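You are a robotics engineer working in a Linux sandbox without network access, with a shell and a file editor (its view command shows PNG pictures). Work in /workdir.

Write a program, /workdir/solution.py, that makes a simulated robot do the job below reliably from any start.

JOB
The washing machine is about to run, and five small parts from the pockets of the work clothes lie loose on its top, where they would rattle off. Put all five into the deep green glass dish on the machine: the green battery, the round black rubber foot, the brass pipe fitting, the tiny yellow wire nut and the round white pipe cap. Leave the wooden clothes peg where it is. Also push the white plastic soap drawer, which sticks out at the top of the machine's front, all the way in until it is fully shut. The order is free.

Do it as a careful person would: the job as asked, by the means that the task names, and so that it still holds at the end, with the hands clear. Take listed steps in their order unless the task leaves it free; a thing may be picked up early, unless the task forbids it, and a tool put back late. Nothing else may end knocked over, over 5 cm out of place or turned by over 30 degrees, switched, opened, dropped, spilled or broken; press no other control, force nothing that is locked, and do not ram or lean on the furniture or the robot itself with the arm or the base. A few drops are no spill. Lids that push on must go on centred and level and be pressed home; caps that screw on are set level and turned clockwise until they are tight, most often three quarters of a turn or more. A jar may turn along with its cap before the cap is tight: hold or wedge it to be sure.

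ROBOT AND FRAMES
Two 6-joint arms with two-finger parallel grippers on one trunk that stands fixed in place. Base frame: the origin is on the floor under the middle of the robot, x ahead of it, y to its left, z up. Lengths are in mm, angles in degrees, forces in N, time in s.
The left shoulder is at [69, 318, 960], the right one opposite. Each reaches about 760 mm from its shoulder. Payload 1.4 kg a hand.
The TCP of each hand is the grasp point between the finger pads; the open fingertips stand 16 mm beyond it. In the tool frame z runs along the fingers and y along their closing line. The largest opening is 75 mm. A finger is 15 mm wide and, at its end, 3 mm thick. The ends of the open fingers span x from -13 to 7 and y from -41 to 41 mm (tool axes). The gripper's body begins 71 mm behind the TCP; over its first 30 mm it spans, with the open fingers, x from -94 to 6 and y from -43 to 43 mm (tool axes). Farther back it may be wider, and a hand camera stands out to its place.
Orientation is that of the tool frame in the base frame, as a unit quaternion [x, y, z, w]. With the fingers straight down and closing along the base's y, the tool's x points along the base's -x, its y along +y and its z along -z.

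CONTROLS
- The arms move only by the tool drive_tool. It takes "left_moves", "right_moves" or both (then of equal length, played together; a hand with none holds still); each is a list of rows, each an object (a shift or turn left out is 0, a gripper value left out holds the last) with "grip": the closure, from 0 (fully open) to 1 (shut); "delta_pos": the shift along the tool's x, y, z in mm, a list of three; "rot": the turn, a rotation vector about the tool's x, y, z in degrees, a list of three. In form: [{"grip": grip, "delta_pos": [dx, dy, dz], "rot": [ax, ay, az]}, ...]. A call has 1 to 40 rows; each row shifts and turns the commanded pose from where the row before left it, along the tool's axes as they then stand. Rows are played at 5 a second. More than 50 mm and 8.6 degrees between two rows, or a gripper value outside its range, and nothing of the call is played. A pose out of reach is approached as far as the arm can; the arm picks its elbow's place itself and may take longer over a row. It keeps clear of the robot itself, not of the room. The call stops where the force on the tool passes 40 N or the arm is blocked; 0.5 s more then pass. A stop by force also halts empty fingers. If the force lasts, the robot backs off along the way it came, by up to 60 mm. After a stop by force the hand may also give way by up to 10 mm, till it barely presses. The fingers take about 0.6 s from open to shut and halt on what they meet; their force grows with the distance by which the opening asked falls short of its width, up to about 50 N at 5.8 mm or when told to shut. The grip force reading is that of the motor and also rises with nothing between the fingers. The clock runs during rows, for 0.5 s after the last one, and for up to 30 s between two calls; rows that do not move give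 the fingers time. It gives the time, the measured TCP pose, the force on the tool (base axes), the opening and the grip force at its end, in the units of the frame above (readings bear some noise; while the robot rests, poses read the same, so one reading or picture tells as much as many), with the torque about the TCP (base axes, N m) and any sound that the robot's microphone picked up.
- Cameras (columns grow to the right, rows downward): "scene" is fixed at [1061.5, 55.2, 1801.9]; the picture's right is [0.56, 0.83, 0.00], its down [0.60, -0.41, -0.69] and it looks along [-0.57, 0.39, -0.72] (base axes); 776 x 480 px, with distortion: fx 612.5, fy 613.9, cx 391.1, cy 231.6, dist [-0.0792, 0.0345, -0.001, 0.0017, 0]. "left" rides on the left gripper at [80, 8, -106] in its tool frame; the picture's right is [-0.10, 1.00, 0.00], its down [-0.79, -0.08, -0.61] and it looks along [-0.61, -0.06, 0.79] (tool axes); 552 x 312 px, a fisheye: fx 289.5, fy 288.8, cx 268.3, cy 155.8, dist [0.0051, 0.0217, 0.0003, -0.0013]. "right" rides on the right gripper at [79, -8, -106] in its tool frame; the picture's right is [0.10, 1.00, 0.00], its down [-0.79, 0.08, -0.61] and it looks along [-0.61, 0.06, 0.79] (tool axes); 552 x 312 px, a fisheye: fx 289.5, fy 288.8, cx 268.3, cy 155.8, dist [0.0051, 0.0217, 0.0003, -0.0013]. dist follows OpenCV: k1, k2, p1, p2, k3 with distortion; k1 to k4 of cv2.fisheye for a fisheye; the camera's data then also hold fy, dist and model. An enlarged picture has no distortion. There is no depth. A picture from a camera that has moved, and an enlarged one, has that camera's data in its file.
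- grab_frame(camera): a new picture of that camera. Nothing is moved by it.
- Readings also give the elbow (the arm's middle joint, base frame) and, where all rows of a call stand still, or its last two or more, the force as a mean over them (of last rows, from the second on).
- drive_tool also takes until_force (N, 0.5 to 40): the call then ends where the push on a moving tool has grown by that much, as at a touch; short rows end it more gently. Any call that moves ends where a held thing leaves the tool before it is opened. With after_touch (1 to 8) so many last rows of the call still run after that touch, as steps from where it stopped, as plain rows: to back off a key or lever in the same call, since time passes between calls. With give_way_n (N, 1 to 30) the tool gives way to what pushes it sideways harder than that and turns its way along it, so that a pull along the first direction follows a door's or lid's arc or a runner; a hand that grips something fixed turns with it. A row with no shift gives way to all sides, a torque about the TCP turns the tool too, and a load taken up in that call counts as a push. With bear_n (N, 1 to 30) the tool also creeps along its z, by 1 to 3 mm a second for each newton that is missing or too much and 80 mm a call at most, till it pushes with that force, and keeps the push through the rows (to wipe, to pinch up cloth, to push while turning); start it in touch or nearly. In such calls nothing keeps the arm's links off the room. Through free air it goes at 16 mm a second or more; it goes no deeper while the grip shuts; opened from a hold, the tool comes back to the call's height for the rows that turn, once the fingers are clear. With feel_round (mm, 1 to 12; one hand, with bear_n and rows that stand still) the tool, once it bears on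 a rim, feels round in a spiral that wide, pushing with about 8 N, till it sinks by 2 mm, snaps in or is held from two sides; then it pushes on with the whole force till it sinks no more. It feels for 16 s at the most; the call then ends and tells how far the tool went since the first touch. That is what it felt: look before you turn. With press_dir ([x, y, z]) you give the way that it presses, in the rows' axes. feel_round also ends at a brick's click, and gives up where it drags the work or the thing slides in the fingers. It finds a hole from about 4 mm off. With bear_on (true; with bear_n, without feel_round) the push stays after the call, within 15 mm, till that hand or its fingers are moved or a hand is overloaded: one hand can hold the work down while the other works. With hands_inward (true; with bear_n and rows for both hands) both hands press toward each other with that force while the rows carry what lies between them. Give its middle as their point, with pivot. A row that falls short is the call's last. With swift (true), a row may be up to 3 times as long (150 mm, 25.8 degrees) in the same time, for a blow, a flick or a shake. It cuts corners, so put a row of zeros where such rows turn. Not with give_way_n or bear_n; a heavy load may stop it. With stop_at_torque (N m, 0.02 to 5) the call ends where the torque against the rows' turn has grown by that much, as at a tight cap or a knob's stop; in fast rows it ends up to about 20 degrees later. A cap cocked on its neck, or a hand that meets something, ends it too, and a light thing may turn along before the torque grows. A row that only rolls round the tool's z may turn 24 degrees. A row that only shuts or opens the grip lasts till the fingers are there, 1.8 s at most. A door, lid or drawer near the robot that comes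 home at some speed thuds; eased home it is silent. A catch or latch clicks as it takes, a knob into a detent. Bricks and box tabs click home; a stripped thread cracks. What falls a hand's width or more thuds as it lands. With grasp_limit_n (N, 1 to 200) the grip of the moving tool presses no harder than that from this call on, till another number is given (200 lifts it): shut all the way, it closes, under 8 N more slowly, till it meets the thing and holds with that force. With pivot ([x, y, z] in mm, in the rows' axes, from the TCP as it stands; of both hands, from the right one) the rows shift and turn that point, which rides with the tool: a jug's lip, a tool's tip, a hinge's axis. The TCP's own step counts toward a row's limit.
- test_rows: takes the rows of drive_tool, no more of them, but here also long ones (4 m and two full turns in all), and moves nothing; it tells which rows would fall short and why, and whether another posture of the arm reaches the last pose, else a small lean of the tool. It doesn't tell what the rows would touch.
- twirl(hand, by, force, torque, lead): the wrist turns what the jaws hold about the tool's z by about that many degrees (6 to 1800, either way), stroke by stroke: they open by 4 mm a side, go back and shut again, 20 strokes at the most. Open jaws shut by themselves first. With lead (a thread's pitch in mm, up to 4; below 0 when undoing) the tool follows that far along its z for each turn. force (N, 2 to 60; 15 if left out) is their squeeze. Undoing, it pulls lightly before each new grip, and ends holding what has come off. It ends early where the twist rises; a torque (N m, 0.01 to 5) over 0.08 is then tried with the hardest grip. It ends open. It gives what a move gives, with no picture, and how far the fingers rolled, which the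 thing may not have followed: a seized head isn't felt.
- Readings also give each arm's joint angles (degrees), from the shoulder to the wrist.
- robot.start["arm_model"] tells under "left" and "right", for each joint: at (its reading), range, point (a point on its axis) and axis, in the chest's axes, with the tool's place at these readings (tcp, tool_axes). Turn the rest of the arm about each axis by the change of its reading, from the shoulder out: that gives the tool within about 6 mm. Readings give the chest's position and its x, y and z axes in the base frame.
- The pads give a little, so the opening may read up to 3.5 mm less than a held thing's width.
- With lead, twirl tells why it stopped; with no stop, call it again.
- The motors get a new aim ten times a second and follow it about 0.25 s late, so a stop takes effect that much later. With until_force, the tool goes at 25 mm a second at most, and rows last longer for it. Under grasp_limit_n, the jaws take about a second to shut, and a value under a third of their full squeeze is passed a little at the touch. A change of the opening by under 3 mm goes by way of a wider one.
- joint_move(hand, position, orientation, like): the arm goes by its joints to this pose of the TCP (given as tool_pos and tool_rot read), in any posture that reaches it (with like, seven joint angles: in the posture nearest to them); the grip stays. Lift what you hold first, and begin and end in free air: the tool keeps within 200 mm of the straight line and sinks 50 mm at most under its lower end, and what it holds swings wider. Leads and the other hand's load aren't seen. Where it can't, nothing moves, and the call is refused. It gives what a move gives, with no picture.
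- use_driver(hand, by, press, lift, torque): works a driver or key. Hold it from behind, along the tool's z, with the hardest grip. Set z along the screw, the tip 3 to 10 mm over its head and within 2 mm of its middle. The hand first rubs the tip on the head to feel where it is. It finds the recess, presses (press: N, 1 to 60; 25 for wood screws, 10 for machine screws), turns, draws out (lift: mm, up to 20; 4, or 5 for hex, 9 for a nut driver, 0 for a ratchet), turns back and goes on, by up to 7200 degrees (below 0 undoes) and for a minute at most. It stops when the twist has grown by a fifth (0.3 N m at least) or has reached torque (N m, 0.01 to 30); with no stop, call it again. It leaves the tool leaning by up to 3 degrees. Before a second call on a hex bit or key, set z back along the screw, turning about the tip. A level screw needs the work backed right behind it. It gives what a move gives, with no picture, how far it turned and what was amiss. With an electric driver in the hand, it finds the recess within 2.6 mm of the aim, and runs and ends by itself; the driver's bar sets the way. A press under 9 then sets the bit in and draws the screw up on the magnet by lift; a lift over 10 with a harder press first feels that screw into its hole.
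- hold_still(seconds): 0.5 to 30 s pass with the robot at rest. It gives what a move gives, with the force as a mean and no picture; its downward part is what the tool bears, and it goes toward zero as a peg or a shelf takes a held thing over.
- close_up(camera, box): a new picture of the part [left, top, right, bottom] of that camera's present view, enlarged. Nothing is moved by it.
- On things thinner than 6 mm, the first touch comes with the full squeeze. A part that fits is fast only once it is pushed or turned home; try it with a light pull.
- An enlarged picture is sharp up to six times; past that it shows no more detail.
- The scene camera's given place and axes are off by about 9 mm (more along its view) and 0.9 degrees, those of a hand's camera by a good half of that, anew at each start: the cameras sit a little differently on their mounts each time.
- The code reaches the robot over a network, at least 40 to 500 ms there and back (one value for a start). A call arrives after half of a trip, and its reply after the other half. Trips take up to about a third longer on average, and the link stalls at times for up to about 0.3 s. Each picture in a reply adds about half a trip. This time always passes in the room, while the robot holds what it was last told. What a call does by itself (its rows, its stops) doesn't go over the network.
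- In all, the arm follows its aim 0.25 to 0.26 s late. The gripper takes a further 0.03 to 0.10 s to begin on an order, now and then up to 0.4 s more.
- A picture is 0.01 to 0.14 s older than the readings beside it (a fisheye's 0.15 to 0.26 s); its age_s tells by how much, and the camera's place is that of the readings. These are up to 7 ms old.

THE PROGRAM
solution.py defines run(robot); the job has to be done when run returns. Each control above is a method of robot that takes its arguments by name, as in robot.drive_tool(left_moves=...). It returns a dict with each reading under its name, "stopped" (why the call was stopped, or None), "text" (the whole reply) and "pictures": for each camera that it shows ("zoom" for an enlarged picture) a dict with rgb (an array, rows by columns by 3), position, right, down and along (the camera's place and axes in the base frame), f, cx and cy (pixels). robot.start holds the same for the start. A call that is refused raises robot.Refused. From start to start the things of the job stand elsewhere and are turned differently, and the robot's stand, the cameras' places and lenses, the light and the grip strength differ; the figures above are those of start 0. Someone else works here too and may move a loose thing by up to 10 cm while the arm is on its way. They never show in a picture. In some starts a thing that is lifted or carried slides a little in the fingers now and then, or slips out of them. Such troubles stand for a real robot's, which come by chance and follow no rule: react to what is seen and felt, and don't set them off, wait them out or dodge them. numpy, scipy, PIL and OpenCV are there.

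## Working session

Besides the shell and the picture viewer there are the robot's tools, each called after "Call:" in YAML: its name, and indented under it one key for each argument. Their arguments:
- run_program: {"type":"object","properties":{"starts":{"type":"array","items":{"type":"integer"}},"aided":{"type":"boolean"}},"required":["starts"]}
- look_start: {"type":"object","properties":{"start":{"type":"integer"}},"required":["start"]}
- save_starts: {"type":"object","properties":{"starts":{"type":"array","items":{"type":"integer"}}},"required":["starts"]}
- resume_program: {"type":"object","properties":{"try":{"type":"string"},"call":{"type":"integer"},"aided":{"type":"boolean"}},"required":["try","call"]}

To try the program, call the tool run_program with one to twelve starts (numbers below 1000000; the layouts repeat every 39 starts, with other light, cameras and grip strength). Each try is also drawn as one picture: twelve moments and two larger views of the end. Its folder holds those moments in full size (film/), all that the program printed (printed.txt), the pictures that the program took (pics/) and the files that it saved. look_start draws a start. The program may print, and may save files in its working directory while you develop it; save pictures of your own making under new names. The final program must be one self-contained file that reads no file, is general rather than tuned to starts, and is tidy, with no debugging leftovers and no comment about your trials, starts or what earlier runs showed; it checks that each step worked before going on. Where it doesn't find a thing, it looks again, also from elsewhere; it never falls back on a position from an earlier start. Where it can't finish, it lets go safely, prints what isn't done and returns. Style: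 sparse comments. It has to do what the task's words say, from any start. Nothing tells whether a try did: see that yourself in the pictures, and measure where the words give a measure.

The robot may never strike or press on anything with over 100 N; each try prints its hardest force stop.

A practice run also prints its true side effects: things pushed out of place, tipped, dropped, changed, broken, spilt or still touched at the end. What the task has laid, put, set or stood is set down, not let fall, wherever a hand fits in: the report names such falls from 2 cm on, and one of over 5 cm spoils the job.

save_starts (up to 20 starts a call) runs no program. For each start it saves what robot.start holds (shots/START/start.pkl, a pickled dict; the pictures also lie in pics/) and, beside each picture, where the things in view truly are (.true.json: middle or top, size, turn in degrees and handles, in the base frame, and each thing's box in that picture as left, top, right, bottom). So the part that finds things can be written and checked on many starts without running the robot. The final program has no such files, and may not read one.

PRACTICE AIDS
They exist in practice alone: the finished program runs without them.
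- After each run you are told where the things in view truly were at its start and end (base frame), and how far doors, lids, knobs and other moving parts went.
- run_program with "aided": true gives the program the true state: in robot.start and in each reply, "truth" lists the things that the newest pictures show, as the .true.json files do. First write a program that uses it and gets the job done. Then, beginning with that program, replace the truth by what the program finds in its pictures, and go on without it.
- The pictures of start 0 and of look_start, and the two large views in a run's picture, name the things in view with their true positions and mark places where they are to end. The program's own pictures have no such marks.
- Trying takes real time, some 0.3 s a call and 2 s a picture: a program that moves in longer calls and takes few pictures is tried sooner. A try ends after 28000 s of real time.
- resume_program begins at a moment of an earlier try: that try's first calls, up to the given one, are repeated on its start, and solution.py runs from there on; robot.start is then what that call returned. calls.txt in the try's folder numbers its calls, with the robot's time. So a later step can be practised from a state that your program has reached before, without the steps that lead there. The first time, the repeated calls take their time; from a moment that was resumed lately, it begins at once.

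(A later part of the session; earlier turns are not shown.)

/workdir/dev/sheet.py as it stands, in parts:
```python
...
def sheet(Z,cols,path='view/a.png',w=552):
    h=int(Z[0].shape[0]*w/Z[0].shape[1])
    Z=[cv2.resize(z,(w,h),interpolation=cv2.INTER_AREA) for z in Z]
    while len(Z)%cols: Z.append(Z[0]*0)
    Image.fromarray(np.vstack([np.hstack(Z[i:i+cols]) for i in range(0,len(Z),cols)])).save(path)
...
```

View /workdir/runs/032_start354/film.png

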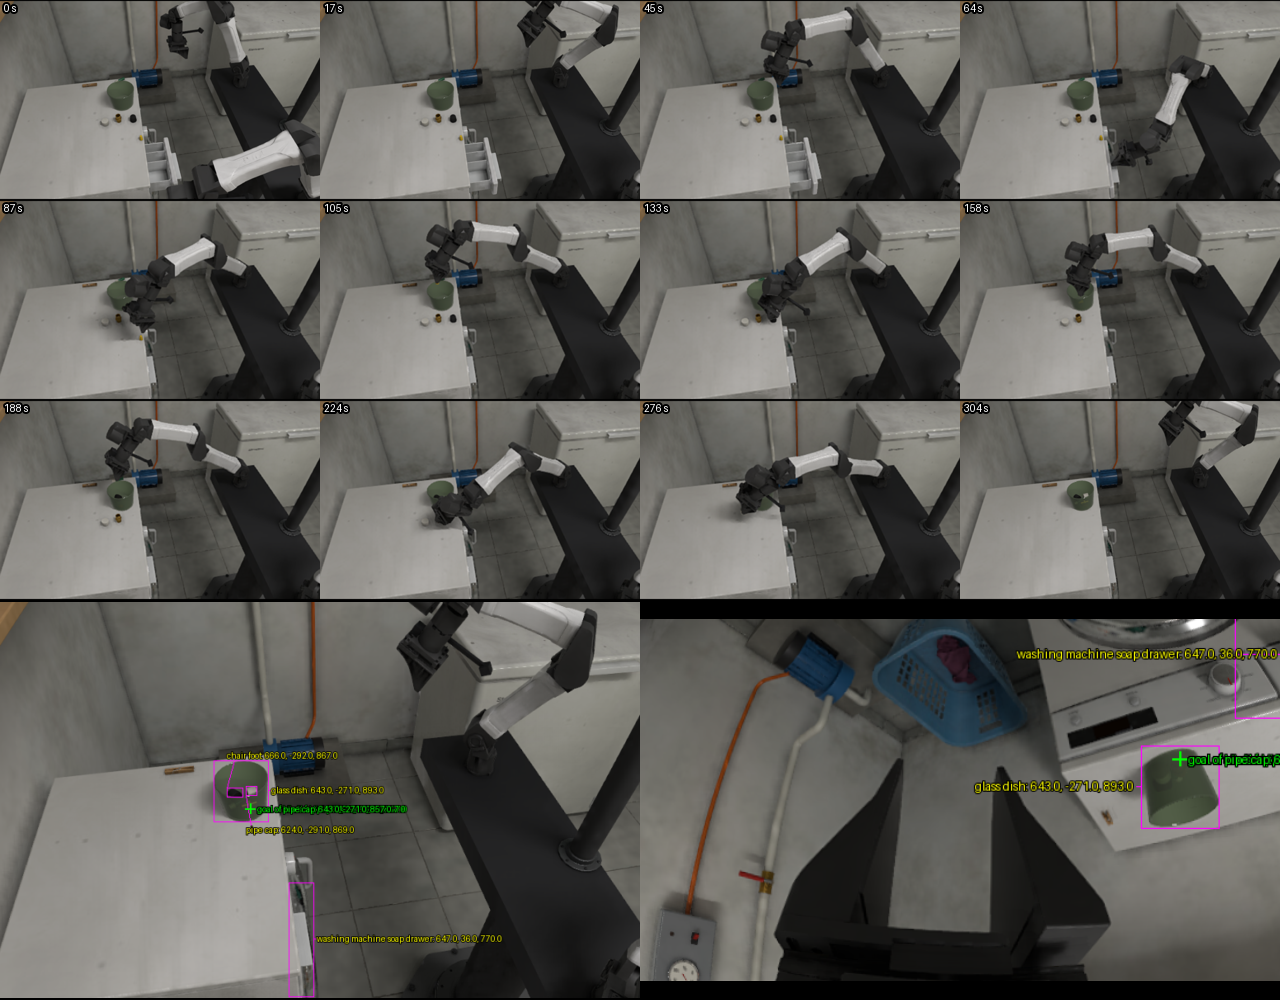

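Call:
run_program:
  starts: [478,520,561,602,645,685,730,771,814,854,895,926]

```text
start 478: the program ran to its end; ended at 302 s after 180 calls; force stops 0; side effects: none; picture: runs/033_start478/film.png
truly, at the start (base frame, mm): small battery middle [726.0, -330.0, 857.0], turned -30.0 degrees; glass dish middle [754.0, -32.0, 893.0], turned -5.0 degrees; chair foot middle [650.0, -79.0, 863.0], turned 15.0 degrees; brass nipple middle [703.0, -209.0, 868.0], turned -54.0 degrees; wire nut middle [638.0, 44.0, 861.0], turned 174.0 degrees; pipe cap middle [660.0, 98.0, 861.0], turned -172.0 degrees; washing machine soap drawer middle [597.0, 86.0, 770.0], slid to 100.0 (shut 0.0, open 200.0); washing machine power button middle [614.0, -250.0, 760.0], slid to -0.0 (shut 0.0, open 2.0); washing machine start button middle [614.0, -355.0, 760.0], slid to -0.0 (shut 0.0, open 2.0); washing machine program dial middle [606.0, -95.0, 776.0], turned to -0.0 degrees (shut 0.0, open 315.0)
truly, at the end (base frame, mm): small battery middle [713.0, 21.0, 861.0], turned 50.0 degrees; glass dish middle [725.0, 29.0, 893.0], turned -11.0 degrees; chair foot middle [697.0, 41.0, 867.0], turned 110.0 degrees; brass nipple middle [747.0, 19.0, 863.0], turned -70.0 degrees; pipe cap middle [747.0, 46.0, 869.0], turned 37.0 degrees; washing machine soap drawer middle [697.0, 86.0, 770.0], slid to -0.0 (shut 0.0, open 200.0)
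truly, parts that move: washing machine soap drawer slides from 0 (shut) to 200 (open) mm: 100 at the start, -0 to 100 on the way, -0 at the end; washing machine power button slides from 0 (shut) to 2 (open) mm: -0 at the start, -0 to -0 on the way, -0 at the end; washing machine start button slides from 0 (shut) to 2 (open) mm: -0 at the start, -0 to -0 on the way, -0 at the end; washing machine program dial turns from 0 (shut) to 315 (open) degrees: -0 at the start, -0 to -0 on the way, -0 at the end; washing machine door turns from 0 (shut) to 130 (open) degrees: 0 at the start, 0 to 0 on the way, 0 at the end
things on the top are not where they were
All five parts are in the dish and the soap drawer is shut.

start 520: the program ran to its end; ended at 304 s after 165 calls; force stops 0; side effects: none; picture: runs/033_start520/film.png
truly, at the start (base frame, mm): small battery middle [310.0, -776.0, 857.0], turned 105.0 degrees; glass dish middle [494.0, -750.0, 893.0], turned -25.0 degrees; chair foot middle [309.0, -699.0, 863.0], turned -94.0 degrees; brass nipple middle [450.0, -527.0, 868.0], turned 29.0 degrees; wire nut middle [523.0, -474.0, 861.0], turned -94.0 degrees; pipe cap middle [540.0, -543.0, 861.0], turned -84.0 degrees; washing machine soap drawer middle [483.0, -362.0, 770.0], slid to 100.0 (shut 0.0, open 200.0); washing machine program dial middle [361.0, -495.0, 776.0], turned to -0.0 degrees (shut 0.0, open 315.0); washing machine power button middle [257.0, -611.0, 760.0], slid to -0.0 (shut 0.0, open 2.0)
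truly, at the end (base frame, mm): small battery middle [473.0, -728.0, 861.0], turned -137.0 degrees; glass dish middle [494.0, -750.0, 893.0], turned -25.0 degrees; chair foot middle [512.0, -769.0, 867.0], turned -84.0 degrees; brass nipple middle [505.0, -736.0, 863.0], turned 31.0 degrees; wire nut middle [489.0, -753.0, 865.0], turned -173.0 degrees; pipe cap middle [509.0, -761.0, 891.0], turned -106.0 degrees; washing machine soap drawer middle [553.0, -432.0, 770.0], slid to -0.0 (shut 0.0, open 200.0); washing machine program dial middle [361.0, -495.0, 776.0], turned to -0.0 degrees (shut 0.0, open 315.0); washing machine power button middle [257.0, -611.0, 760.0], slid to -0.0 (shut 0.0, open 2.0); washing machine start button middle [183.0, -685.0, 760.0], slid to -0.0 (shut 0.0, open 2.0)
truly, parts that move: washing machine soap drawer slides from 0 (shut) to 200 (open) mm: 100 at the start, -0 to 100 on the way, -0 at the end; washing machine program dial turns from 0 (shut) to 315 (open) degrees: -0 at the start, -0 to -0 on the way, -0 at the end; washing machine power button slides from 0 (shut) to 2 (open) mm: -0 at the start, -0 to -0 on the way, -0 at the end; washing machine start button slides from 0 (shut) to 2 (open) mm: -0 at the start, -0 to -0 on the way, -0 at the end; washing machine door turns from 0 (shut) to 130 (open) degrees: 0 at the start, 0 to 0 on the way, 0 at the end
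All five parts are in the dish and the soap drawer is shut.

start 561: the program ran to its end; ended at 298 s after 156 calls; force stops 0; side effects: none; picture: runs/033_start561/film.png
truly, at the start (base frame, mm): small battery middle [561.0, 271.0, 857.0], turned 63.0 degrees; glass dish middle [650.0, 595.0, 893.0], turned 97.0 degrees; chair foot middle [537.0, 385.0, 863.0], turned -150.0 degrees; brass nipple middle [367.0, 477.0, 868.0], turned -171.0 degrees; wire nut middle [335.0, 600.0, 861.0], turned -17.0 degrees; pipe cap middle [413.0, 424.0, 861.0], turned -100.0 degrees; washing machine soap drawer middle [326.0, 447.0, 770.0], slid to 100.0 (shut 0.0, open 200.0); washing machine program dial middle [460.0, 326.0, 776.0], turned to -0.0 degrees (shut 0.0, open 315.0); washing machine power button middle [575.0, 222.0, 760.0], slid to -0.0 (shut 0.0, open 2.0); washing machine start button middle [650.0, 148.0, 760.0], slid to -0.0 (shut 0.0, open 2.0); clothes peg middle [769.0, 486.0, 855.0], turned 45.0 degrees; washing machine door middle [471.0, 326.0, 442.0], turned to 0.0 degrees (shut 0.0, open 130.0)
truly, at the end (base frame, mm): small battery middle [651.0, 620.0, 861.0], turned 22.0 degrees; glass dish middle [650.0, 595.0, 893.0], turned 97.0 degrees; chair foot middle [673.0, 605.0, 867.0], turned -133.0 degrees; pipe cap middle [663.0, 569.0, 865.0], turned -139.0 degrees; washing machine soap drawer middle [397.0, 518.0, 770.0], slid to -0.0 (shut 0.0, open 200.0); washing machine program dial middle [460.0, 326.0, 776.0], turned to -0.0 degrees (shut 0.0, open 315.0)
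truly, parts that move: washing machine soap drawer slides from 0 (shut) to 200 (open) mm: 100 at the start, -0 to 100 on the way, -0 at the end; washing machine program dial turns from 0 (shut) to 315 (open) degrees: -0 at the start, -0 to -0 on the way, -0 at the end; washing machine power button slides from 0 (shut) to 2 (open) mm: -0 at the start, -0 to -0 on the way, -0 at the end; washing machine start button slides from 0 (shut) to 2 (open) mm: -0 at the start, -0 to -0 on the way, -0 at the end; washing machine door turns from 0 (shut) to 130 (open) degrees: 0 at the start, 0 to 0 on the way, 0 at the end
All five parts are in the dish and the soap drawer is shut.

start 602: the program ran to its end; ended at 292 s after 157 calls; force stops 0; side effects: none; picture: runs/033_start602/film.png
truly, at the start (base frame, mm): small battery middle [400.0, -517.0, 857.0], turned -27.0 degrees; glass dish middle [629.0, -527.0, 893.0], turned 48.0 degrees; chair foot middle [517.0, -353.0, 863.0], turned -23.0 degrees; brass nipple middle [450.0, -371.0, 868.0], turned -82.0 degrees; wire nut middle [570.0, -344.0, 861.0], turned 100.0 degrees; pipe cap middle [598.0, -420.0, 861.0], turned -137.0 degrees; washing machine soap drawer middle [447.0, -326.0, 770.0], slid to 100.0 (shut 0.0, open 200.0); washing machine power button middle [222.0, -575.0, 760.0], slid to -0.0 (shut 0.0, open 2.0); washing machine start button middle [148.0, -650.0, 760.0], slid to -0.0 (shut 0.0, open 2.0); washing machine program dial middle [326.0, -460.0, 776.0], turned to -0.0 degrees (shut 0.0, open 315.0); clothes peg middle [475.0, -656.0, 855.0], turned -45.0 degrees
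truly, at the end (base frame, mm): glass dish middle [629.0, -527.0, 893.0], turned 48.0 degrees; brass nipple middle [662.0, -517.0, 893.0], turned -58.0 degrees; wire nut middle [611.0, -495.0, 860.0], turned -60.0 degrees; pipe cap middle [601.0, -521.0, 865.0], turned -98.0 degrees; washing machine soap drawer middle [518.0, -397.0, 770.0], slid to -0.0 (shut 0.0, open 200.0); washing machine power button middle [222.0, -575.0, 760.0], slid to -0.0 (shut 0.0, open 2.0); washing machine start button middle [148.0, -650.0, 760.0], slid to -0.0 (shut 0.0, open 2.0); washing machine program dial middle [326.0, -460.0, 776.0], turned to -0.0 degrees (shut 0.0, open 315.0)
truly, parts that move: washing machine soap drawer slides from 0 (shut) to 200 (open) mm: 100 at the start, -0 to 100 on the way, -0 at the end; washing machine power button slides from 0 (shut) to 2 (open) mm: -0 at the start, -0 to -0 on the way, -0 at the end; washing machine start button slides from 0 (shut) to 2 (open) mm: -0 at the start, -0 to -0 on the way, -0 at the end; washing machine program dial turns from 0 (shut) to 315 (open) degrees: -0 at the start, -0 to -0 on the way, -0 at the end; washing machine door turns from 0 (shut) to 130 (open) degrees: 0 at the start, 0 to 0 on the way, 0 at the end
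All five parts are in the dish and the soap drawer is shut.

start 645: the program ran to its end; ended at 233 s after 163 calls; force stops 0; side effects: none; picture: runs/033_start645/film.png
truly, at the start (base frame, mm): small battery middle [712.0, -356.0, 857.0], turned 176.0 degrees; glass dish middle [757.0, -197.0, 893.0], turned -157.0 degrees; chair foot middle [598.0, -197.0, 863.0], turned -161.0 degrees; brass nipple middle [611.0, -140.0, 868.0], turned 145.0 degrees; wire nut middle [674.0, -49.0, 861.0], turned -119.0 degrees; pipe cap middle [640.0, 26.0, 861.0], turned 39.0 degrees; washing machine soap drawer middle [547.0, 36.0, 770.0], slid to 100.0 (shut 0.0, open 200.0); washing machine power button middle [564.0, -300.0, 760.0], slid to -0.0 (shut 0.0, open 2.0); washing machine start button middle [564.0, -405.0, 760.0], slid to -0.0 (shut 0.0, open 2.0); washing machine program dial middle [556.0, -145.0, 776.0], turned to -0.0 degrees (shut 0.0, open 315.0); clothes peg middle [800.0, -329.0, 855.0], turned 0.0 degrees
truly, at the end (base frame, mm): small battery middle [753.0, -227.0, 861.0], turned 174.0 degrees; glass dish middle [757.0, -197.0, 893.0], turned -157.0 degrees; chair foot middle [783.0, -195.0, 867.0], turned 170.0 degrees; brass nipple middle [753.0, -186.0, 872.0], turned 118.0 degrees; wire nut middle [786.0, -174.0, 865.0], turned -62.0 degrees; pipe cap middle [733.0, -200.0, 869.0], turned 23.0 degrees; washing machine soap drawer middle [647.0, 36.0, 770.0], slid to -0.0 (shut 0.0, open 200.0)
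truly, parts that move: washing machine soap drawer slides from 0 (shut) to 200 (open) mm: 100 at the start, -0 to 100 on the way, -0 at the end; washing machine power button slides from 0 (shut) to 2 (open) mm: -0 at the start, -0 to -0 on the way, -0 at the end; washing machine start button slides from 0 (shut) to 2 (open) mm: -0 at the start, -0 to -0 on the way, -0 at the end; washing machine program dial turns from 0 (shut) to 315 (open) degrees: -0 at the start, -0 to -0 on the way, -0 at the end; washing machine door turns from 0 (shut) to 130 (open) degrees: 0 at the start, 0 to 0 on the way, 0 at the end
All five parts are in the dish and the soap drawer is shut.

start 685: the program ran to its end; ended at 257 s after 163 calls; force stops 0; side effects: none; picture: runs/033_start685/film.png
truly, at the start (base frame, mm): small battery middle [359.0, -487.0, 857.0], turned -134.0 degrees; glass dish middle [653.0, -471.0, 893.0], turned -89.0 degrees; chair foot middle [484.0, -252.0, 863.0], turned 74.0 degrees; brass nipple middle [533.0, -281.0, 868.0], turned 111.0 degrees; wire nut middle [687.0, -345.0, 861.0], turned -2.0 degrees; pipe cap middle [593.0, -190.0, 861.0], turned 163.0 degrees; washing machine soap drawer middle [518.0, -114.0, 770.0], slid to 100.0 (shut 0.0, open 200.0); clothes peg middle [571.0, -571.0, 855.0], turned -45.0 degrees; washing machine program dial middle [396.0, -248.0, 776.0], turned to -0.0 degrees (shut 0.0, open 315.0)
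truly, at the end (base frame, mm): small battery middle [646.0, -473.0, 861.0], turned 82.0 degrees; glass dish middle [653.0, -471.0, 893.0], turned -89.0 degrees; chair foot middle [622.0, -467.0, 867.0], turned 40.0 degrees; brass nipple middle [672.0, -489.0, 863.0], turned 102.0 degrees; wire nut middle [673.0, -469.0, 860.0], turned 85.0 degrees; pipe cap middle [671.0, -446.0, 865.0], turned -174.0 degrees; washing machine soap drawer middle [589.0, -185.0, 770.0], slid to -0.0 (shut 0.0, open 200.0); washing machine start button middle [218.0, -437.0, 760.0], slid to -0.0 (shut 0.0, open 2.0); washing machine power button middle [293.0, -363.0, 760.0], slid to -0.0 (shut 0.0, open 2.0); washing machine program dial middle [396.0, -248.0, 776.0], turned to -0.0 degrees (shut 0.0, open 315.0)
truly, parts that move: washing machine soap drawer slides from 0 (shut) to 200 (open) mm: 100 at the start, -0 to 100 on the way, -0 at the end; washing machine program dial turns from 0 (shut) to 315 (open) degrees: -0 at the start, -0 to -0 on the way, -0 at the end; washing machine start button slides from 0 (shut) to 2 (open) mm: -0 at the start, -0 to -0 on the way, -0 at the end; washing machine power button slides from 0 (shut) to 2 (open) mm: -0 at the start, -0 to -0 on the way, -0 at the end; washing machine door turns from 0 (shut) to 130 (open) degrees: 0 at the start, 0 to 0 on the way, 0 at the end
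All five parts are in the dish and the soap drawer is shut.

start 730: the program ran to its end; ended at 275 s after 153 calls; force stops 0; side effects: none; picture: runs/033_start730/film.png
truly, at the start (base frame, mm): small battery middle [249.0, -597.0, 857.0], turned 46.0 degrees; glass dish middle [545.0, -596.0, 893.0], turned -128.0 degrees; chair foot middle [421.0, -572.0, 863.0], turned 15.0 degrees; brass nipple middle [430.0, -390.0, 868.0], turned -9.0 degrees; wire nut middle [496.0, -349.0, 861.0], turned -84.0 degrees; pipe cap middle [559.0, -392.0, 861.0], turned -13.0 degrees; washing machine soap drawer middle [447.0, -326.0, 770.0], slid to 100.0 (shut 0.0, open 200.0); washing machine start button middle [148.0, -650.0, 760.0], slid to -0.0 (shut 0.0, open 2.0); washing machine power button middle [222.0, -575.0, 760.0], slid to -0.0 (shut 0.0, open 2.0); washing machine program dial middle [326.0, -460.0, 776.0], turned to -0.0 degrees (shut 0.0, open 315.0); clothes peg middle [447.0, -684.0, 855.0], turned -45.0 degrees
truly, at the end (base frame, mm): glass dish middle [545.0, -596.0, 893.0], turned -128.0 degrees; chair foot middle [558.0, -620.0, 867.0], turned -2.0 degrees; pipe cap middle [529.0, -621.0, 865.0], turned -71.0 degrees; washing machine soap drawer middle [518.0, -397.0, 770.0], slid to -0.0 (shut 0.0, open 200.0); washing machine power button middle [222.0, -575.0, 760.0], slid to -0.0 (shut 0.0, open 2.0); washing machine program dial middle [326.0, -460.0, 776.0], turned to -0.0 degrees (shut 0.0, open 315.0); washing machine start button middle [148.0, -650.0, 760.0], slid to -0.0 (shut 0.0, open 2.0); clothes peg middle [447.0, -684.0, 855.0], turned -45.0 degrees
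truly, parts that move: washing machine soap drawer slides from 0 (shut) to 200 (open) mm: 100 at the start, -0 to 100 on the way, -0 at the end; washing machine start button slides from 0 (shut) to 2 (open) mm: -0 at the start, -0 to -0 on the way, -0 at the end; washing machine power button slides from 0 (shut) to 2 (open) mm: -0 at the start, -0 to -0 on the way, -0 at the end; washing machine program dial turns from 0 (shut) to 315 (open) degrees: -0 at the start, -0 to -0 on the way, -0 at the end; washing machine door turns from 0 (shut) to 130 (open) degrees: 0 at the start, 0 to 0 on the way, 0 at the end
All five parts are in the dish and the soap drawer is shut.

start 771: the program ran to its end; ended at 242 s after 164 calls; force stops 0; side effects: none; picture: runs/033_start771/film.png
truly, at the start (base frame, mm): small battery middle [642.0, -429.0, 857.0], turned -24.0 degrees; glass dish middle [726.0, -303.0, 893.0], turned -107.0 degrees; chair foot middle [610.0, -342.0, 863.0], turned -61.0 degrees; brass nipple middle [639.0, -130.0, 868.0], turned -151.0 degrees; wire nut middle [696.0, -202.0, 861.0], turned 162.0 degrees; pipe cap middle [733.0, -153.0, 861.0], turned -50.0 degrees; washing machine soap drawer middle [547.0, 36.0, 770.0], slid to 100.0 (shut 0.0, open 200.0); washing machine start button middle [564.0, -405.0, 760.0], slid to -0.0 (shut 0.0, open 2.0); washing machine power button middle [564.0, -300.0, 760.0], slid to -0.0 (shut 0.0, open 2.0)
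truly, at the end (base frame, mm): small battery middle [730.0, -287.0, 861.0], turned 35.0 degrees; glass dish middle [725.0, -303.0, 893.0], turned -107.0 degrees; chair foot middle [744.0, -303.0, 867.0], turned -62.0 degrees; brass nipple middle [717.0, -324.0, 863.0], turned 11.0 degrees; wire nut middle [742.0, -329.0, 860.0], turned -171.0 degrees; pipe cap middle [708.0, -281.0, 871.0], turned -92.0 degrees; washing machine soap drawer middle [647.0, 36.0, 770.0], slid to -0.0 (shut 0.0, open 200.0)
truly, parts that move: washing machine soap drawer slides from 0 (shut) to 200 (open) mm: 100 at the start, -0 to 100 on the way, -0 at the end; washing machine start button slides from 0 (shut) to 2 (open) mm: -0 at the start, -0 to -0 on the way, -0 at the end; washing machine power button slides from 0 (shut) to 2 (open) mm: -0 at the start, -0 to -0 on the way, -0 at the end; washing machine program dial turns from 0 (shut) to 315 (open) degrees: -0 at the start, -0 to -0 on the way, -0 at the end; washing machine door turns from 0 (shut) to 130 (open) degrees: 0 at the start, 0 to 0 on the way, 0 at the end; washing machine drum turns from 0 (shut) to 120 (open) degrees: 0 at the start, 0 to 0 on the way, 0 at the end
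All five parts are in the dish and the soap drawer is shut.

start 814: the program ran to its end; ended at 272 s after 166 calls; force stops 0; side effects: none; picture: runs/033_start814/film.png
truly, at the start (base frame, mm): small battery middle [409.0, -705.0, 857.0], turned 17.0 degrees; glass dish middle [614.0, -643.0, 893.0], turned 8.0 degrees; chair foot middle [368.0, -590.0, 863.0], turned -128.0 degrees; brass nipple middle [647.0, -504.0, 868.0], turned -160.0 degrees; wire nut middle [671.0, -537.0, 861.0], turned -26.0 degrees; pipe cap middle [569.0, -431.0, 861.0], turned 45.0 degrees; washing machine soap drawer middle [447.0, -326.0, 770.0], slid to 100.0 (shut 0.0, open 200.0); washing machine power button middle [222.0, -575.0, 760.0], slid to -0.0 (shut 0.0, open 2.0); washing machine start button middle [148.0, -650.0, 760.0], slid to -0.0 (shut 0.0, open 2.0); washing machine program dial middle [326.0, -460.0, 776.0], turned to -0.0 degrees (shut 0.0, open 315.0); clothes peg middle [548.0, -831.0, 855.0], turned -45.0 degrees
truly, at the end (base frame, mm): glass dish middle [615.0, -643.0, 893.0], turned 8.0 degrees; brass nipple middle [609.0, -678.0, 872.0], turned 112.0 degrees; wire nut middle [585.0, -654.0, 860.0], turned 44.0 degrees; washing machine soap drawer middle [518.0, -397.0, 770.0], slid to -0.0 (shut 0.0, open 200.0); washing machine program dial middle [326.0, -460.0, 776.0], turned to -0.0 degrees (shut 0.0, open 315.0); washing machine power button middle [222.0, -575.0, 760.0], slid to -0.0 (shut 0.0, open 2.0); washing machine start button middle [148.0, -650.0, 760.0], slid to -0.0 (shut 0.0, open 2.0)
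truly, parts that move: washing machine soap drawer slides from 0 (shut) to 200 (open) mm: 100 at the start, -0 to 100 on the way, -0 at the end; washing machine power button slides from 0 (shut) to 2 (open) mm: -0 at the start, -0 to -0 on the way, -0 at the end; washing machine start button slides from 0 (shut) to 2 (open) mm: -0 at the start, -0 to -0 on the way, -0 at the end; washing machine program dial turns from 0 (shut) to 315 (open) degrees: -0 at the start, -0 to -0 on the way, -0 at the end; washing machine door turns from 0 (shut) to 130 (open) degrees: 0 at the start, 0 to 0 on the way, 0 at the end; washing machine drum turns from 0 (shut) to 120 (open) degrees: 0 at the start, 0 to 0 on the way, 0 at the end
All five parts are in the dish and the soap drawer is shut.

start 854: the program ran to its end; ended at 270 s after 163 calls; force stops 0; side effects: none; picture: runs/033_start854/film.png
truly, at the start (base frame, mm): small battery middle [706.0, -343.0, 857.0], turned -120.0 degrees; glass dish middle [758.0, -223.0, 893.0], turned 66.0 degrees; chair foot middle [616.0, -267.0, 863.0], turned 45.0 degrees; brass nipple middle [580.0, -118.0, 868.0], turned 25.0 degrees; wire nut middle [578.0, -40.0, 861.0], turned 63.0 degrees; pipe cap middle [695.0, -101.0, 861.0], turned -22.0 degrees; washing machine soap drawer middle [547.0, 36.0, 770.0], slid to 100.0 (shut 0.0, open 200.0); washing machine power button middle [564.0, -300.0, 760.0], slid to -0.0 (shut 0.0, open 2.0); washing machine start button middle [564.0, -405.0, 760.0], slid to -0.0 (shut 0.0, open 2.0); washing machine program dial middle [556.0, -145.0, 776.0], turned to -0.0 degrees (shut 0.0, open 315.0); clothes peg middle [800.0, -404.0, 855.0], turned 0.0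 degrees
truly, at the end (base frame, mm): small battery middle [765.0, -198.0, 861.0], turned 162.0 degrees; glass dish middle [758.0, -223.0, 893.0], turned 66.0 degrees; chair foot middle [728.0, -219.0, 872.0], turned 104.0 degrees; brass nipple middle [777.0, -223.0, 872.0], turned 6.0 degrees; wire nut middle [724.0, -238.0, 860.0], turned -153.0 degrees; pipe cap middle [745.0, -249.0, 869.0], turned 53.0 degrees; washing machine soap drawer middle [647.0, 36.0, 770.0], slid to -0.0 (shut 0.0, open 200.0)
truly, parts that move: washing machine soap drawer slides from 0 (shut) to 200 (open) mm: 100 at the start, -0 to 100 on the way, -0 at the end; washing machine power button slides from 0 (shut) to 2 (open) mm: -0 at the start, -0 to -0 on the way, -0 at the end; washing machine start button slides from 0 (shut) to 2 (open) mm: -0 at the start, -0 to -0 on the way, -0 at the end; washing machine program dial turns from 0 (shut) to 315 (open) degrees: -0 at the start, -0 to -0 on the way, -0 at the end; washing machine door turns from 0 (shut) to 130 (open) degrees: 0 at the start, 0 to 0 on the way, 0 at the end
All five parts are in the dish and the soap drawer is shut.

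start 895: the program ran to its end; ended at 324 s after 181 calls; force stops 0; side effects: none; picture: runs/033_start895/film.png
truly, at the start (base frame, mm): small battery middle [668.0, -369.0, 857.0], turned -53.0 degrees; glass dish middle [810.0, -252.0, 893.0], turned 67.0 degrees; chair foot middle [658.0, -246.0, 863.0], turned -159.0 degrees; brass nipple middle [637.0, -319.0, 868.0], turned -151.0 degrees; wire nut middle [700.0, -134.0, 861.0], turned -41.0 degrees; pipe cap middle [674.0, -34.0, 861.0], turned -76.0 degrees; washing machine soap drawer middle [547.0, 36.0, 770.0], slid to 100.0 (shut 0.0, open 200.0); washing machine power button middle [564.0, -300.0, 760.0], slid to -0.0 (shut 0.0, open 2.0); washing machine start button middle [564.0, -405.0, 760.0], slid to -0.0 (shut 0.0, open 2.0); washing machine program dial middle [556.0, -145.0, 776.0], turned to -0.0 degrees (shut 0.0, open 315.0); clothes peg middle [800.0, -355.0, 855.0], turned 0.0 degrees
truly, at the end (base frame, mm): glass dish middle [810.0, -252.0, 893.0], turned 67.0 degrees; chair foot middle [834.0, -231.0, 867.0], turned 52.0 degrees; brass nipple middle [780.0, -248.0, 863.0], turned -6.0 degrees; wire nut middle [799.0, -235.0, 860.0], turned -141.0 degrees; pipe cap middle [804.0, -224.0, 871.0], turned -52.0 degrees; washing machine soap drawer middle [647.0, 36.0, 770.0], slid to -0.0 (shut 0.0, open 200.0)
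truly, parts that move: washing machine soap drawer slides from 0 (shut) to 200 (open) mm: 100 at the start, -0 to 100 on the way, -0 at the end; washing machine power button slides from 0 (shut) to 2 (open) mm: -0 at the start, -0 to -0 on the way, -0 at the end; washing machine start button slides from 0 (shut) to 2 (open) mm: -0 at the start, -0 to -0 on the way, -0 at the end; washing machine program dial turns from 0 (shut) to 315 (open) degrees: -0 at the start, -0 to -0 on the way, -0 at the end; washing machine door turns from 0 (shut) to 130 (open) degrees: 0 at the start, 0 to 0 on the way, 0 at the end
All five parts are in the dish and the soap drawer is shut.

start 926: the program ran to its end; ended at 322 s after 171 calls; force stops 0; side effects: none; picture: runs/033_start926/film.png
truly, at the start (base frame, mm): small battery middle [337.0, -627.0, 857.0], turned -33.0 degrees; glass dish middle [549.0, -668.0, 893.0], turned -52.0 degrees; chair foot middle [363.0, -501.0, 863.0], turned 11.0 degrees; brass nipple middle [659.0, -540.0, 868.0], turned 169.0 degrees; wire nut middle [560.0, -525.0, 861.0], turned -147.0 degrees; pipe cap middle [590.0, -427.0, 861.0], turned 74.0 degrees; washing machine soap drawer middle [447.0, -326.0, 770.0], slid to 100.0 (shut 0.0, open 200.0); washing machine start button middle [148.0, -650.0, 760.0], slid to -0.0 (shut 0.0, open 2.0); washing machine power button middle [222.0, -575.0, 760.0], slid to -0.0 (shut 0.0, open 2.0); washing machine program dial middle [326.0, -460.0, 776.0], turned to -0.0 degrees (shut 0.0, open 315.0); clothes peg middle [535.0, -817.0, 855.0], turned -45.0 degrees
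truly, at the end (base frame, mm): glass dish middle [549.0, -668.0, 893.0], turned -52.0 degrees; brass nipple middle [533.0, -682.0, 872.0], turned 137.0 degrees; washing machine soap drawer middle [518.0, -397.0, 770.0], slid to -0.0 (shut 0.0, open 200.0); washing machine program dial middle [326.0, -460.0, 776.0], turned to -0.0 degrees (shut 0.0, open 315.0); washing machine power button middle [222.0, -575.0, 760.0], slid to -0.0 (shut 0.0, open 2.0); washing machine start button middle [148.0, -650.0, 760.0], slid to -0.0 (shut 0.0, open 2.0)
truly, parts that move: washing machine soap drawer slides from 0 (shut) to 200 (open) mm: 100 at the start, -0 to 100 on the way, -0 at the end; washing machine start button slides from 0 (shut) to 2 (open) mm: -0 at the start, -0 to -0 on the way, -0 at the end; washing machine power button slides from 0 (shut) to 2 (open) mm: -0 at the start, -0 to -0 on the way, -0 at the end; washing machine program dial turns from 0 (shut) to 315 (open) degrees: -0 at the start, -0 to -0 on the way, -0 at the end; washing machine door turns from 0 (shut) to 130 (open) degrees: 0 at the start, 0 to 0 on the way, 0 at the end
All five parts are in the dish and the soap drawer is shut.
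```

```bash
cd /workdir && ls runs/033_start478 && ls runs/033_start478/pics | grep png | tr '\n' ' ' && cat dev/sheet.py && for s in 561 602 730 814 895 926; do echo $s; ls runs/033_start$s/pics | grep -E 'png|jpg' | tail -12 | tr '\n' ' '; echo; done
```

```text
calls.txt
film
film.png
pics
printed.txt
solution.py
000_left.png 000_right.png 000_scene.png 007_scene.png 008_zoom.png 009_zoom.png 010_zoom.png 011_zoom.png 012_scene.png 013_zoom.png 017_zoom.png 018_right.png 023_right.png 046_right.png 047_zoom.png 050_right.png 051_zoom.png 056_zoom.png 057_left.png 061_left.png 062_zoom.png 064_left.png 065_zoom.png 069_left.png 076_left.png 077_zoom.png 079_left.png 080_zoom.png 090_left.png 091_zoom.png 093_left.png 094_zoom.png 099_left.png 107_left.png 108_zoom.png 110_left.png 111_zoom.png 123_right.png 124_zoom.png 127_right.png 128_zoom.png 131_right.png 139_right.png 140_zoom.png 142_right.png 143_zoom.png 151_right.png 152_zoom.png 154_right.png 155_zoom.png 159_right.png 168_right.png 169_zoom.png 171_right.png 172_zoom.png 181_right.png 182_zoom.png 184_right.png 185_zoom.png 187_right.png 195_right.png 196_zoom.png 199_right.png 200_zoom.png 209_zoom.png 210_zoom.png 211_zoom.png 212_zoom.png 213_scene.png import sys,pickle,numpy as np,cv2
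from PIL import Image
def sheet(Z,cols,path='view/a.png',w=552):
    h=int(Z[0].shape[0]*w/Z[0].shape[1])
    Z=[cv2.resize(z,(w,h),interpolation=cv2.INTER_AREA) for z in Z]
    while len(Z)%cols: Z.append(Z[0]*0)
    Image.fromarray(np.vstack([np.hstack(Z[i:i+cols]) for i in range(0,len(Z),cols)])).save(path)
if __name__=='__main__':
    L=pickle.load(open(sys.argv[1]+'/log.pkl','rb'))
    sheet([list(r['pictures'].values())[0]['rgb'] for t,r in L if t==sys.argv[2]],int(sys.argv[3]),w=int(sys.argv[4]))
561
159_left.png 160_zoom.png 162_left.png 170_left.png 171_zoom.png 173_left.png 174_zoom.png 181_zoom.png 182_zoom.png 183_zoom.png 184_zoom.png 185_scene.png 
602
161_right.png 162_zoom.png 164_right.png 170_right.png 171_zoom.png 173_right.png 175_zoom.png 184_zoom.png 185_zoom.png 186_zoom.png 187_zoom.png 188_scene.png 
730
158_right.png 159_zoom.png 162_right.png 168_right.png 169_zoom.png 172_right.png 173_zoom.png 181_zoom.png 182_zoom.png 183_zoom.png 184_zoom.png 185_scene.png 
814
166_right.png 167_zoom.png 169_right.png 179_right.png 180_zoom.png 182_right.png 183_zoom.png 191_zoom.png 192_zoom.png 193_zoom.png 194_zoom.png 195_scene.png 
895
183_right.png 184_zoom.png 187_right.png 195_right.png 196_zoom.png 199_right.png 200_zoom.png 209_zoom.png 210_zoom.png 211_zoom.png 212_zoom.png 213_scene.png 
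926
174_right.png 175_zoom.png 178_right.png 186_right.png 187_zoom.png 189_right.png 190_zoom.png 198_zoom.png 199_zoom.png 200_zoom.png 201_zoom.png 202_scene.png 
```

View /workdir/runs/033_start478/film.png

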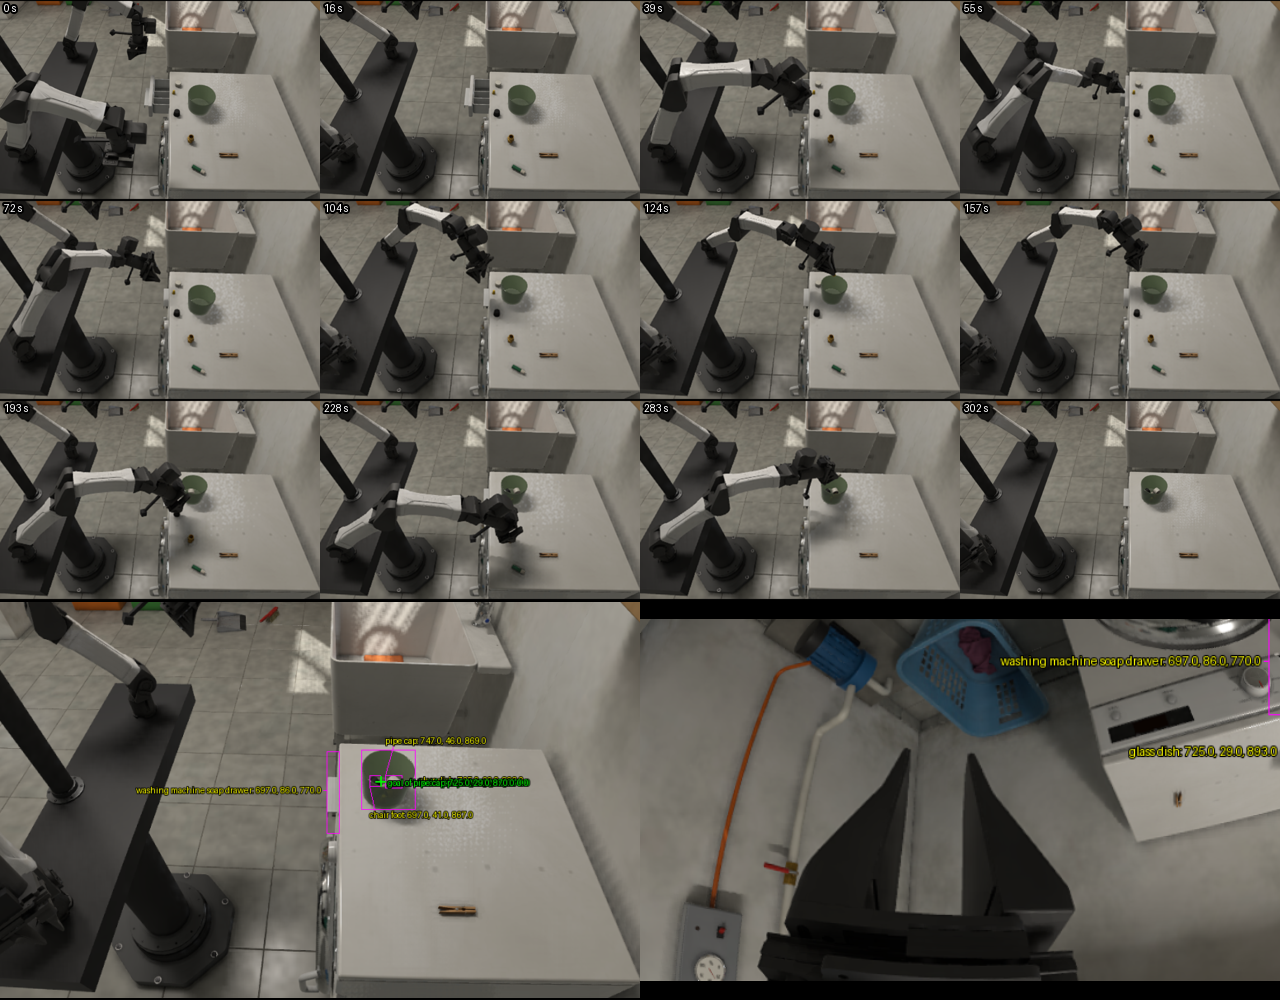

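```bash
cd /workdir && cat > dev/lastviews.py <<'E'
import sys,glob,cv2,json,re,numpy as np
sys.path.insert(0,'dev'); from sheet import sheet
Z=[]
for a in sys.argv[1:]:
    s,x,y=a.split(':'); d=sorted(glob.glob('runs/*_start'+s))[-1]; P=np.array([float(x),float(y),885.])
    H=sorted(glob.glob(d+'/pics/*_left.png')+glob.glob(d+'/pics/*_right.png'))
    h=cv2.imread(H[-1])[...,::-1]; Z.append(cv2.resize(h[40:280,150:390],(400,400),interpolation=cv2.INTER_CUBIC))
    best=None
    for f in sorted(glob.glob(d+'/pics/*_zoom.png'))[-4:]:
        im=cv2.imread(f)[...,::-1]; hsv=cv2.cvtColor(cv2.GaussianBlur(im,(0,0),2),cv2.COLOR_RGB2HSV)
        m=((hsv[...,0]>33)&(hsv[...,0]<62)&(hsv[...,1]>45)).astype(np.uint8)
        n,_,st,c=cv2.connectedComponentsWithStats(m)
        if n<2: continue
        i=st[1:,4].argmax()+1
        if best is None or st[i,4]>best[0]:
            r=int(max(st[i,2:4])*0.65); cx,cy=st[i,0]+st[i,2]/2,st[i,1]+st[i,3]/2
            best=st[i,4],cv2.resize(cv2.getRectSubPix(np.ascontiguousarray(im),(2*r,2*r),(float(cx),float(cy))),(400,400),interpolation=cv2.INTER_CUBIC)
    Z.append(best[1])
    for k in (-1,-2):
        Z[k]=np.clip(255*(Z[k]/170.)**0.8,0,255).astype(np.uint8); cv2.putText(Z[k],s,(5,25),0,0.8,(255,0,0),2)
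sheet(Z,4,w=380)
E
python dev/lastviews.py 478:0:0 561:0:0 602:0:0 730:0:0 814:0:0 895:0:0 926:0:0
python - <<'E'
import sys,cv2
sys.path.insert(0,'dev'); from sheet import sheet
sheet([cv2.imread('runs/033_start478/pics/%s.png'%n)[...,::-1] for n in ('064_left','065_zoom','069_left','076_left','077_zoom','079_left')],3,path='view/b.png',w=500)
E
sed -n 58,72p runs/033_start478/calls.txt | cut -c1-160
```

```text
58 124.3 s grab_frame
59 124.5 s close_up
60 126.1 s drive_tool
61 126.2 s grab_frame
62 126.5 s close_up
63 128.3 s drive_tool
64 129.5 s drive_tool
65 130.7 s drive_tool
66 132.1 s drive_tool
67 133.8 s drive_tool
68 137.3 s drive_tool
69 140.0 s drive_tool
70 140.1 s grab_frame
71 140.4 s close_up
72 142.4 s drive_tool
```

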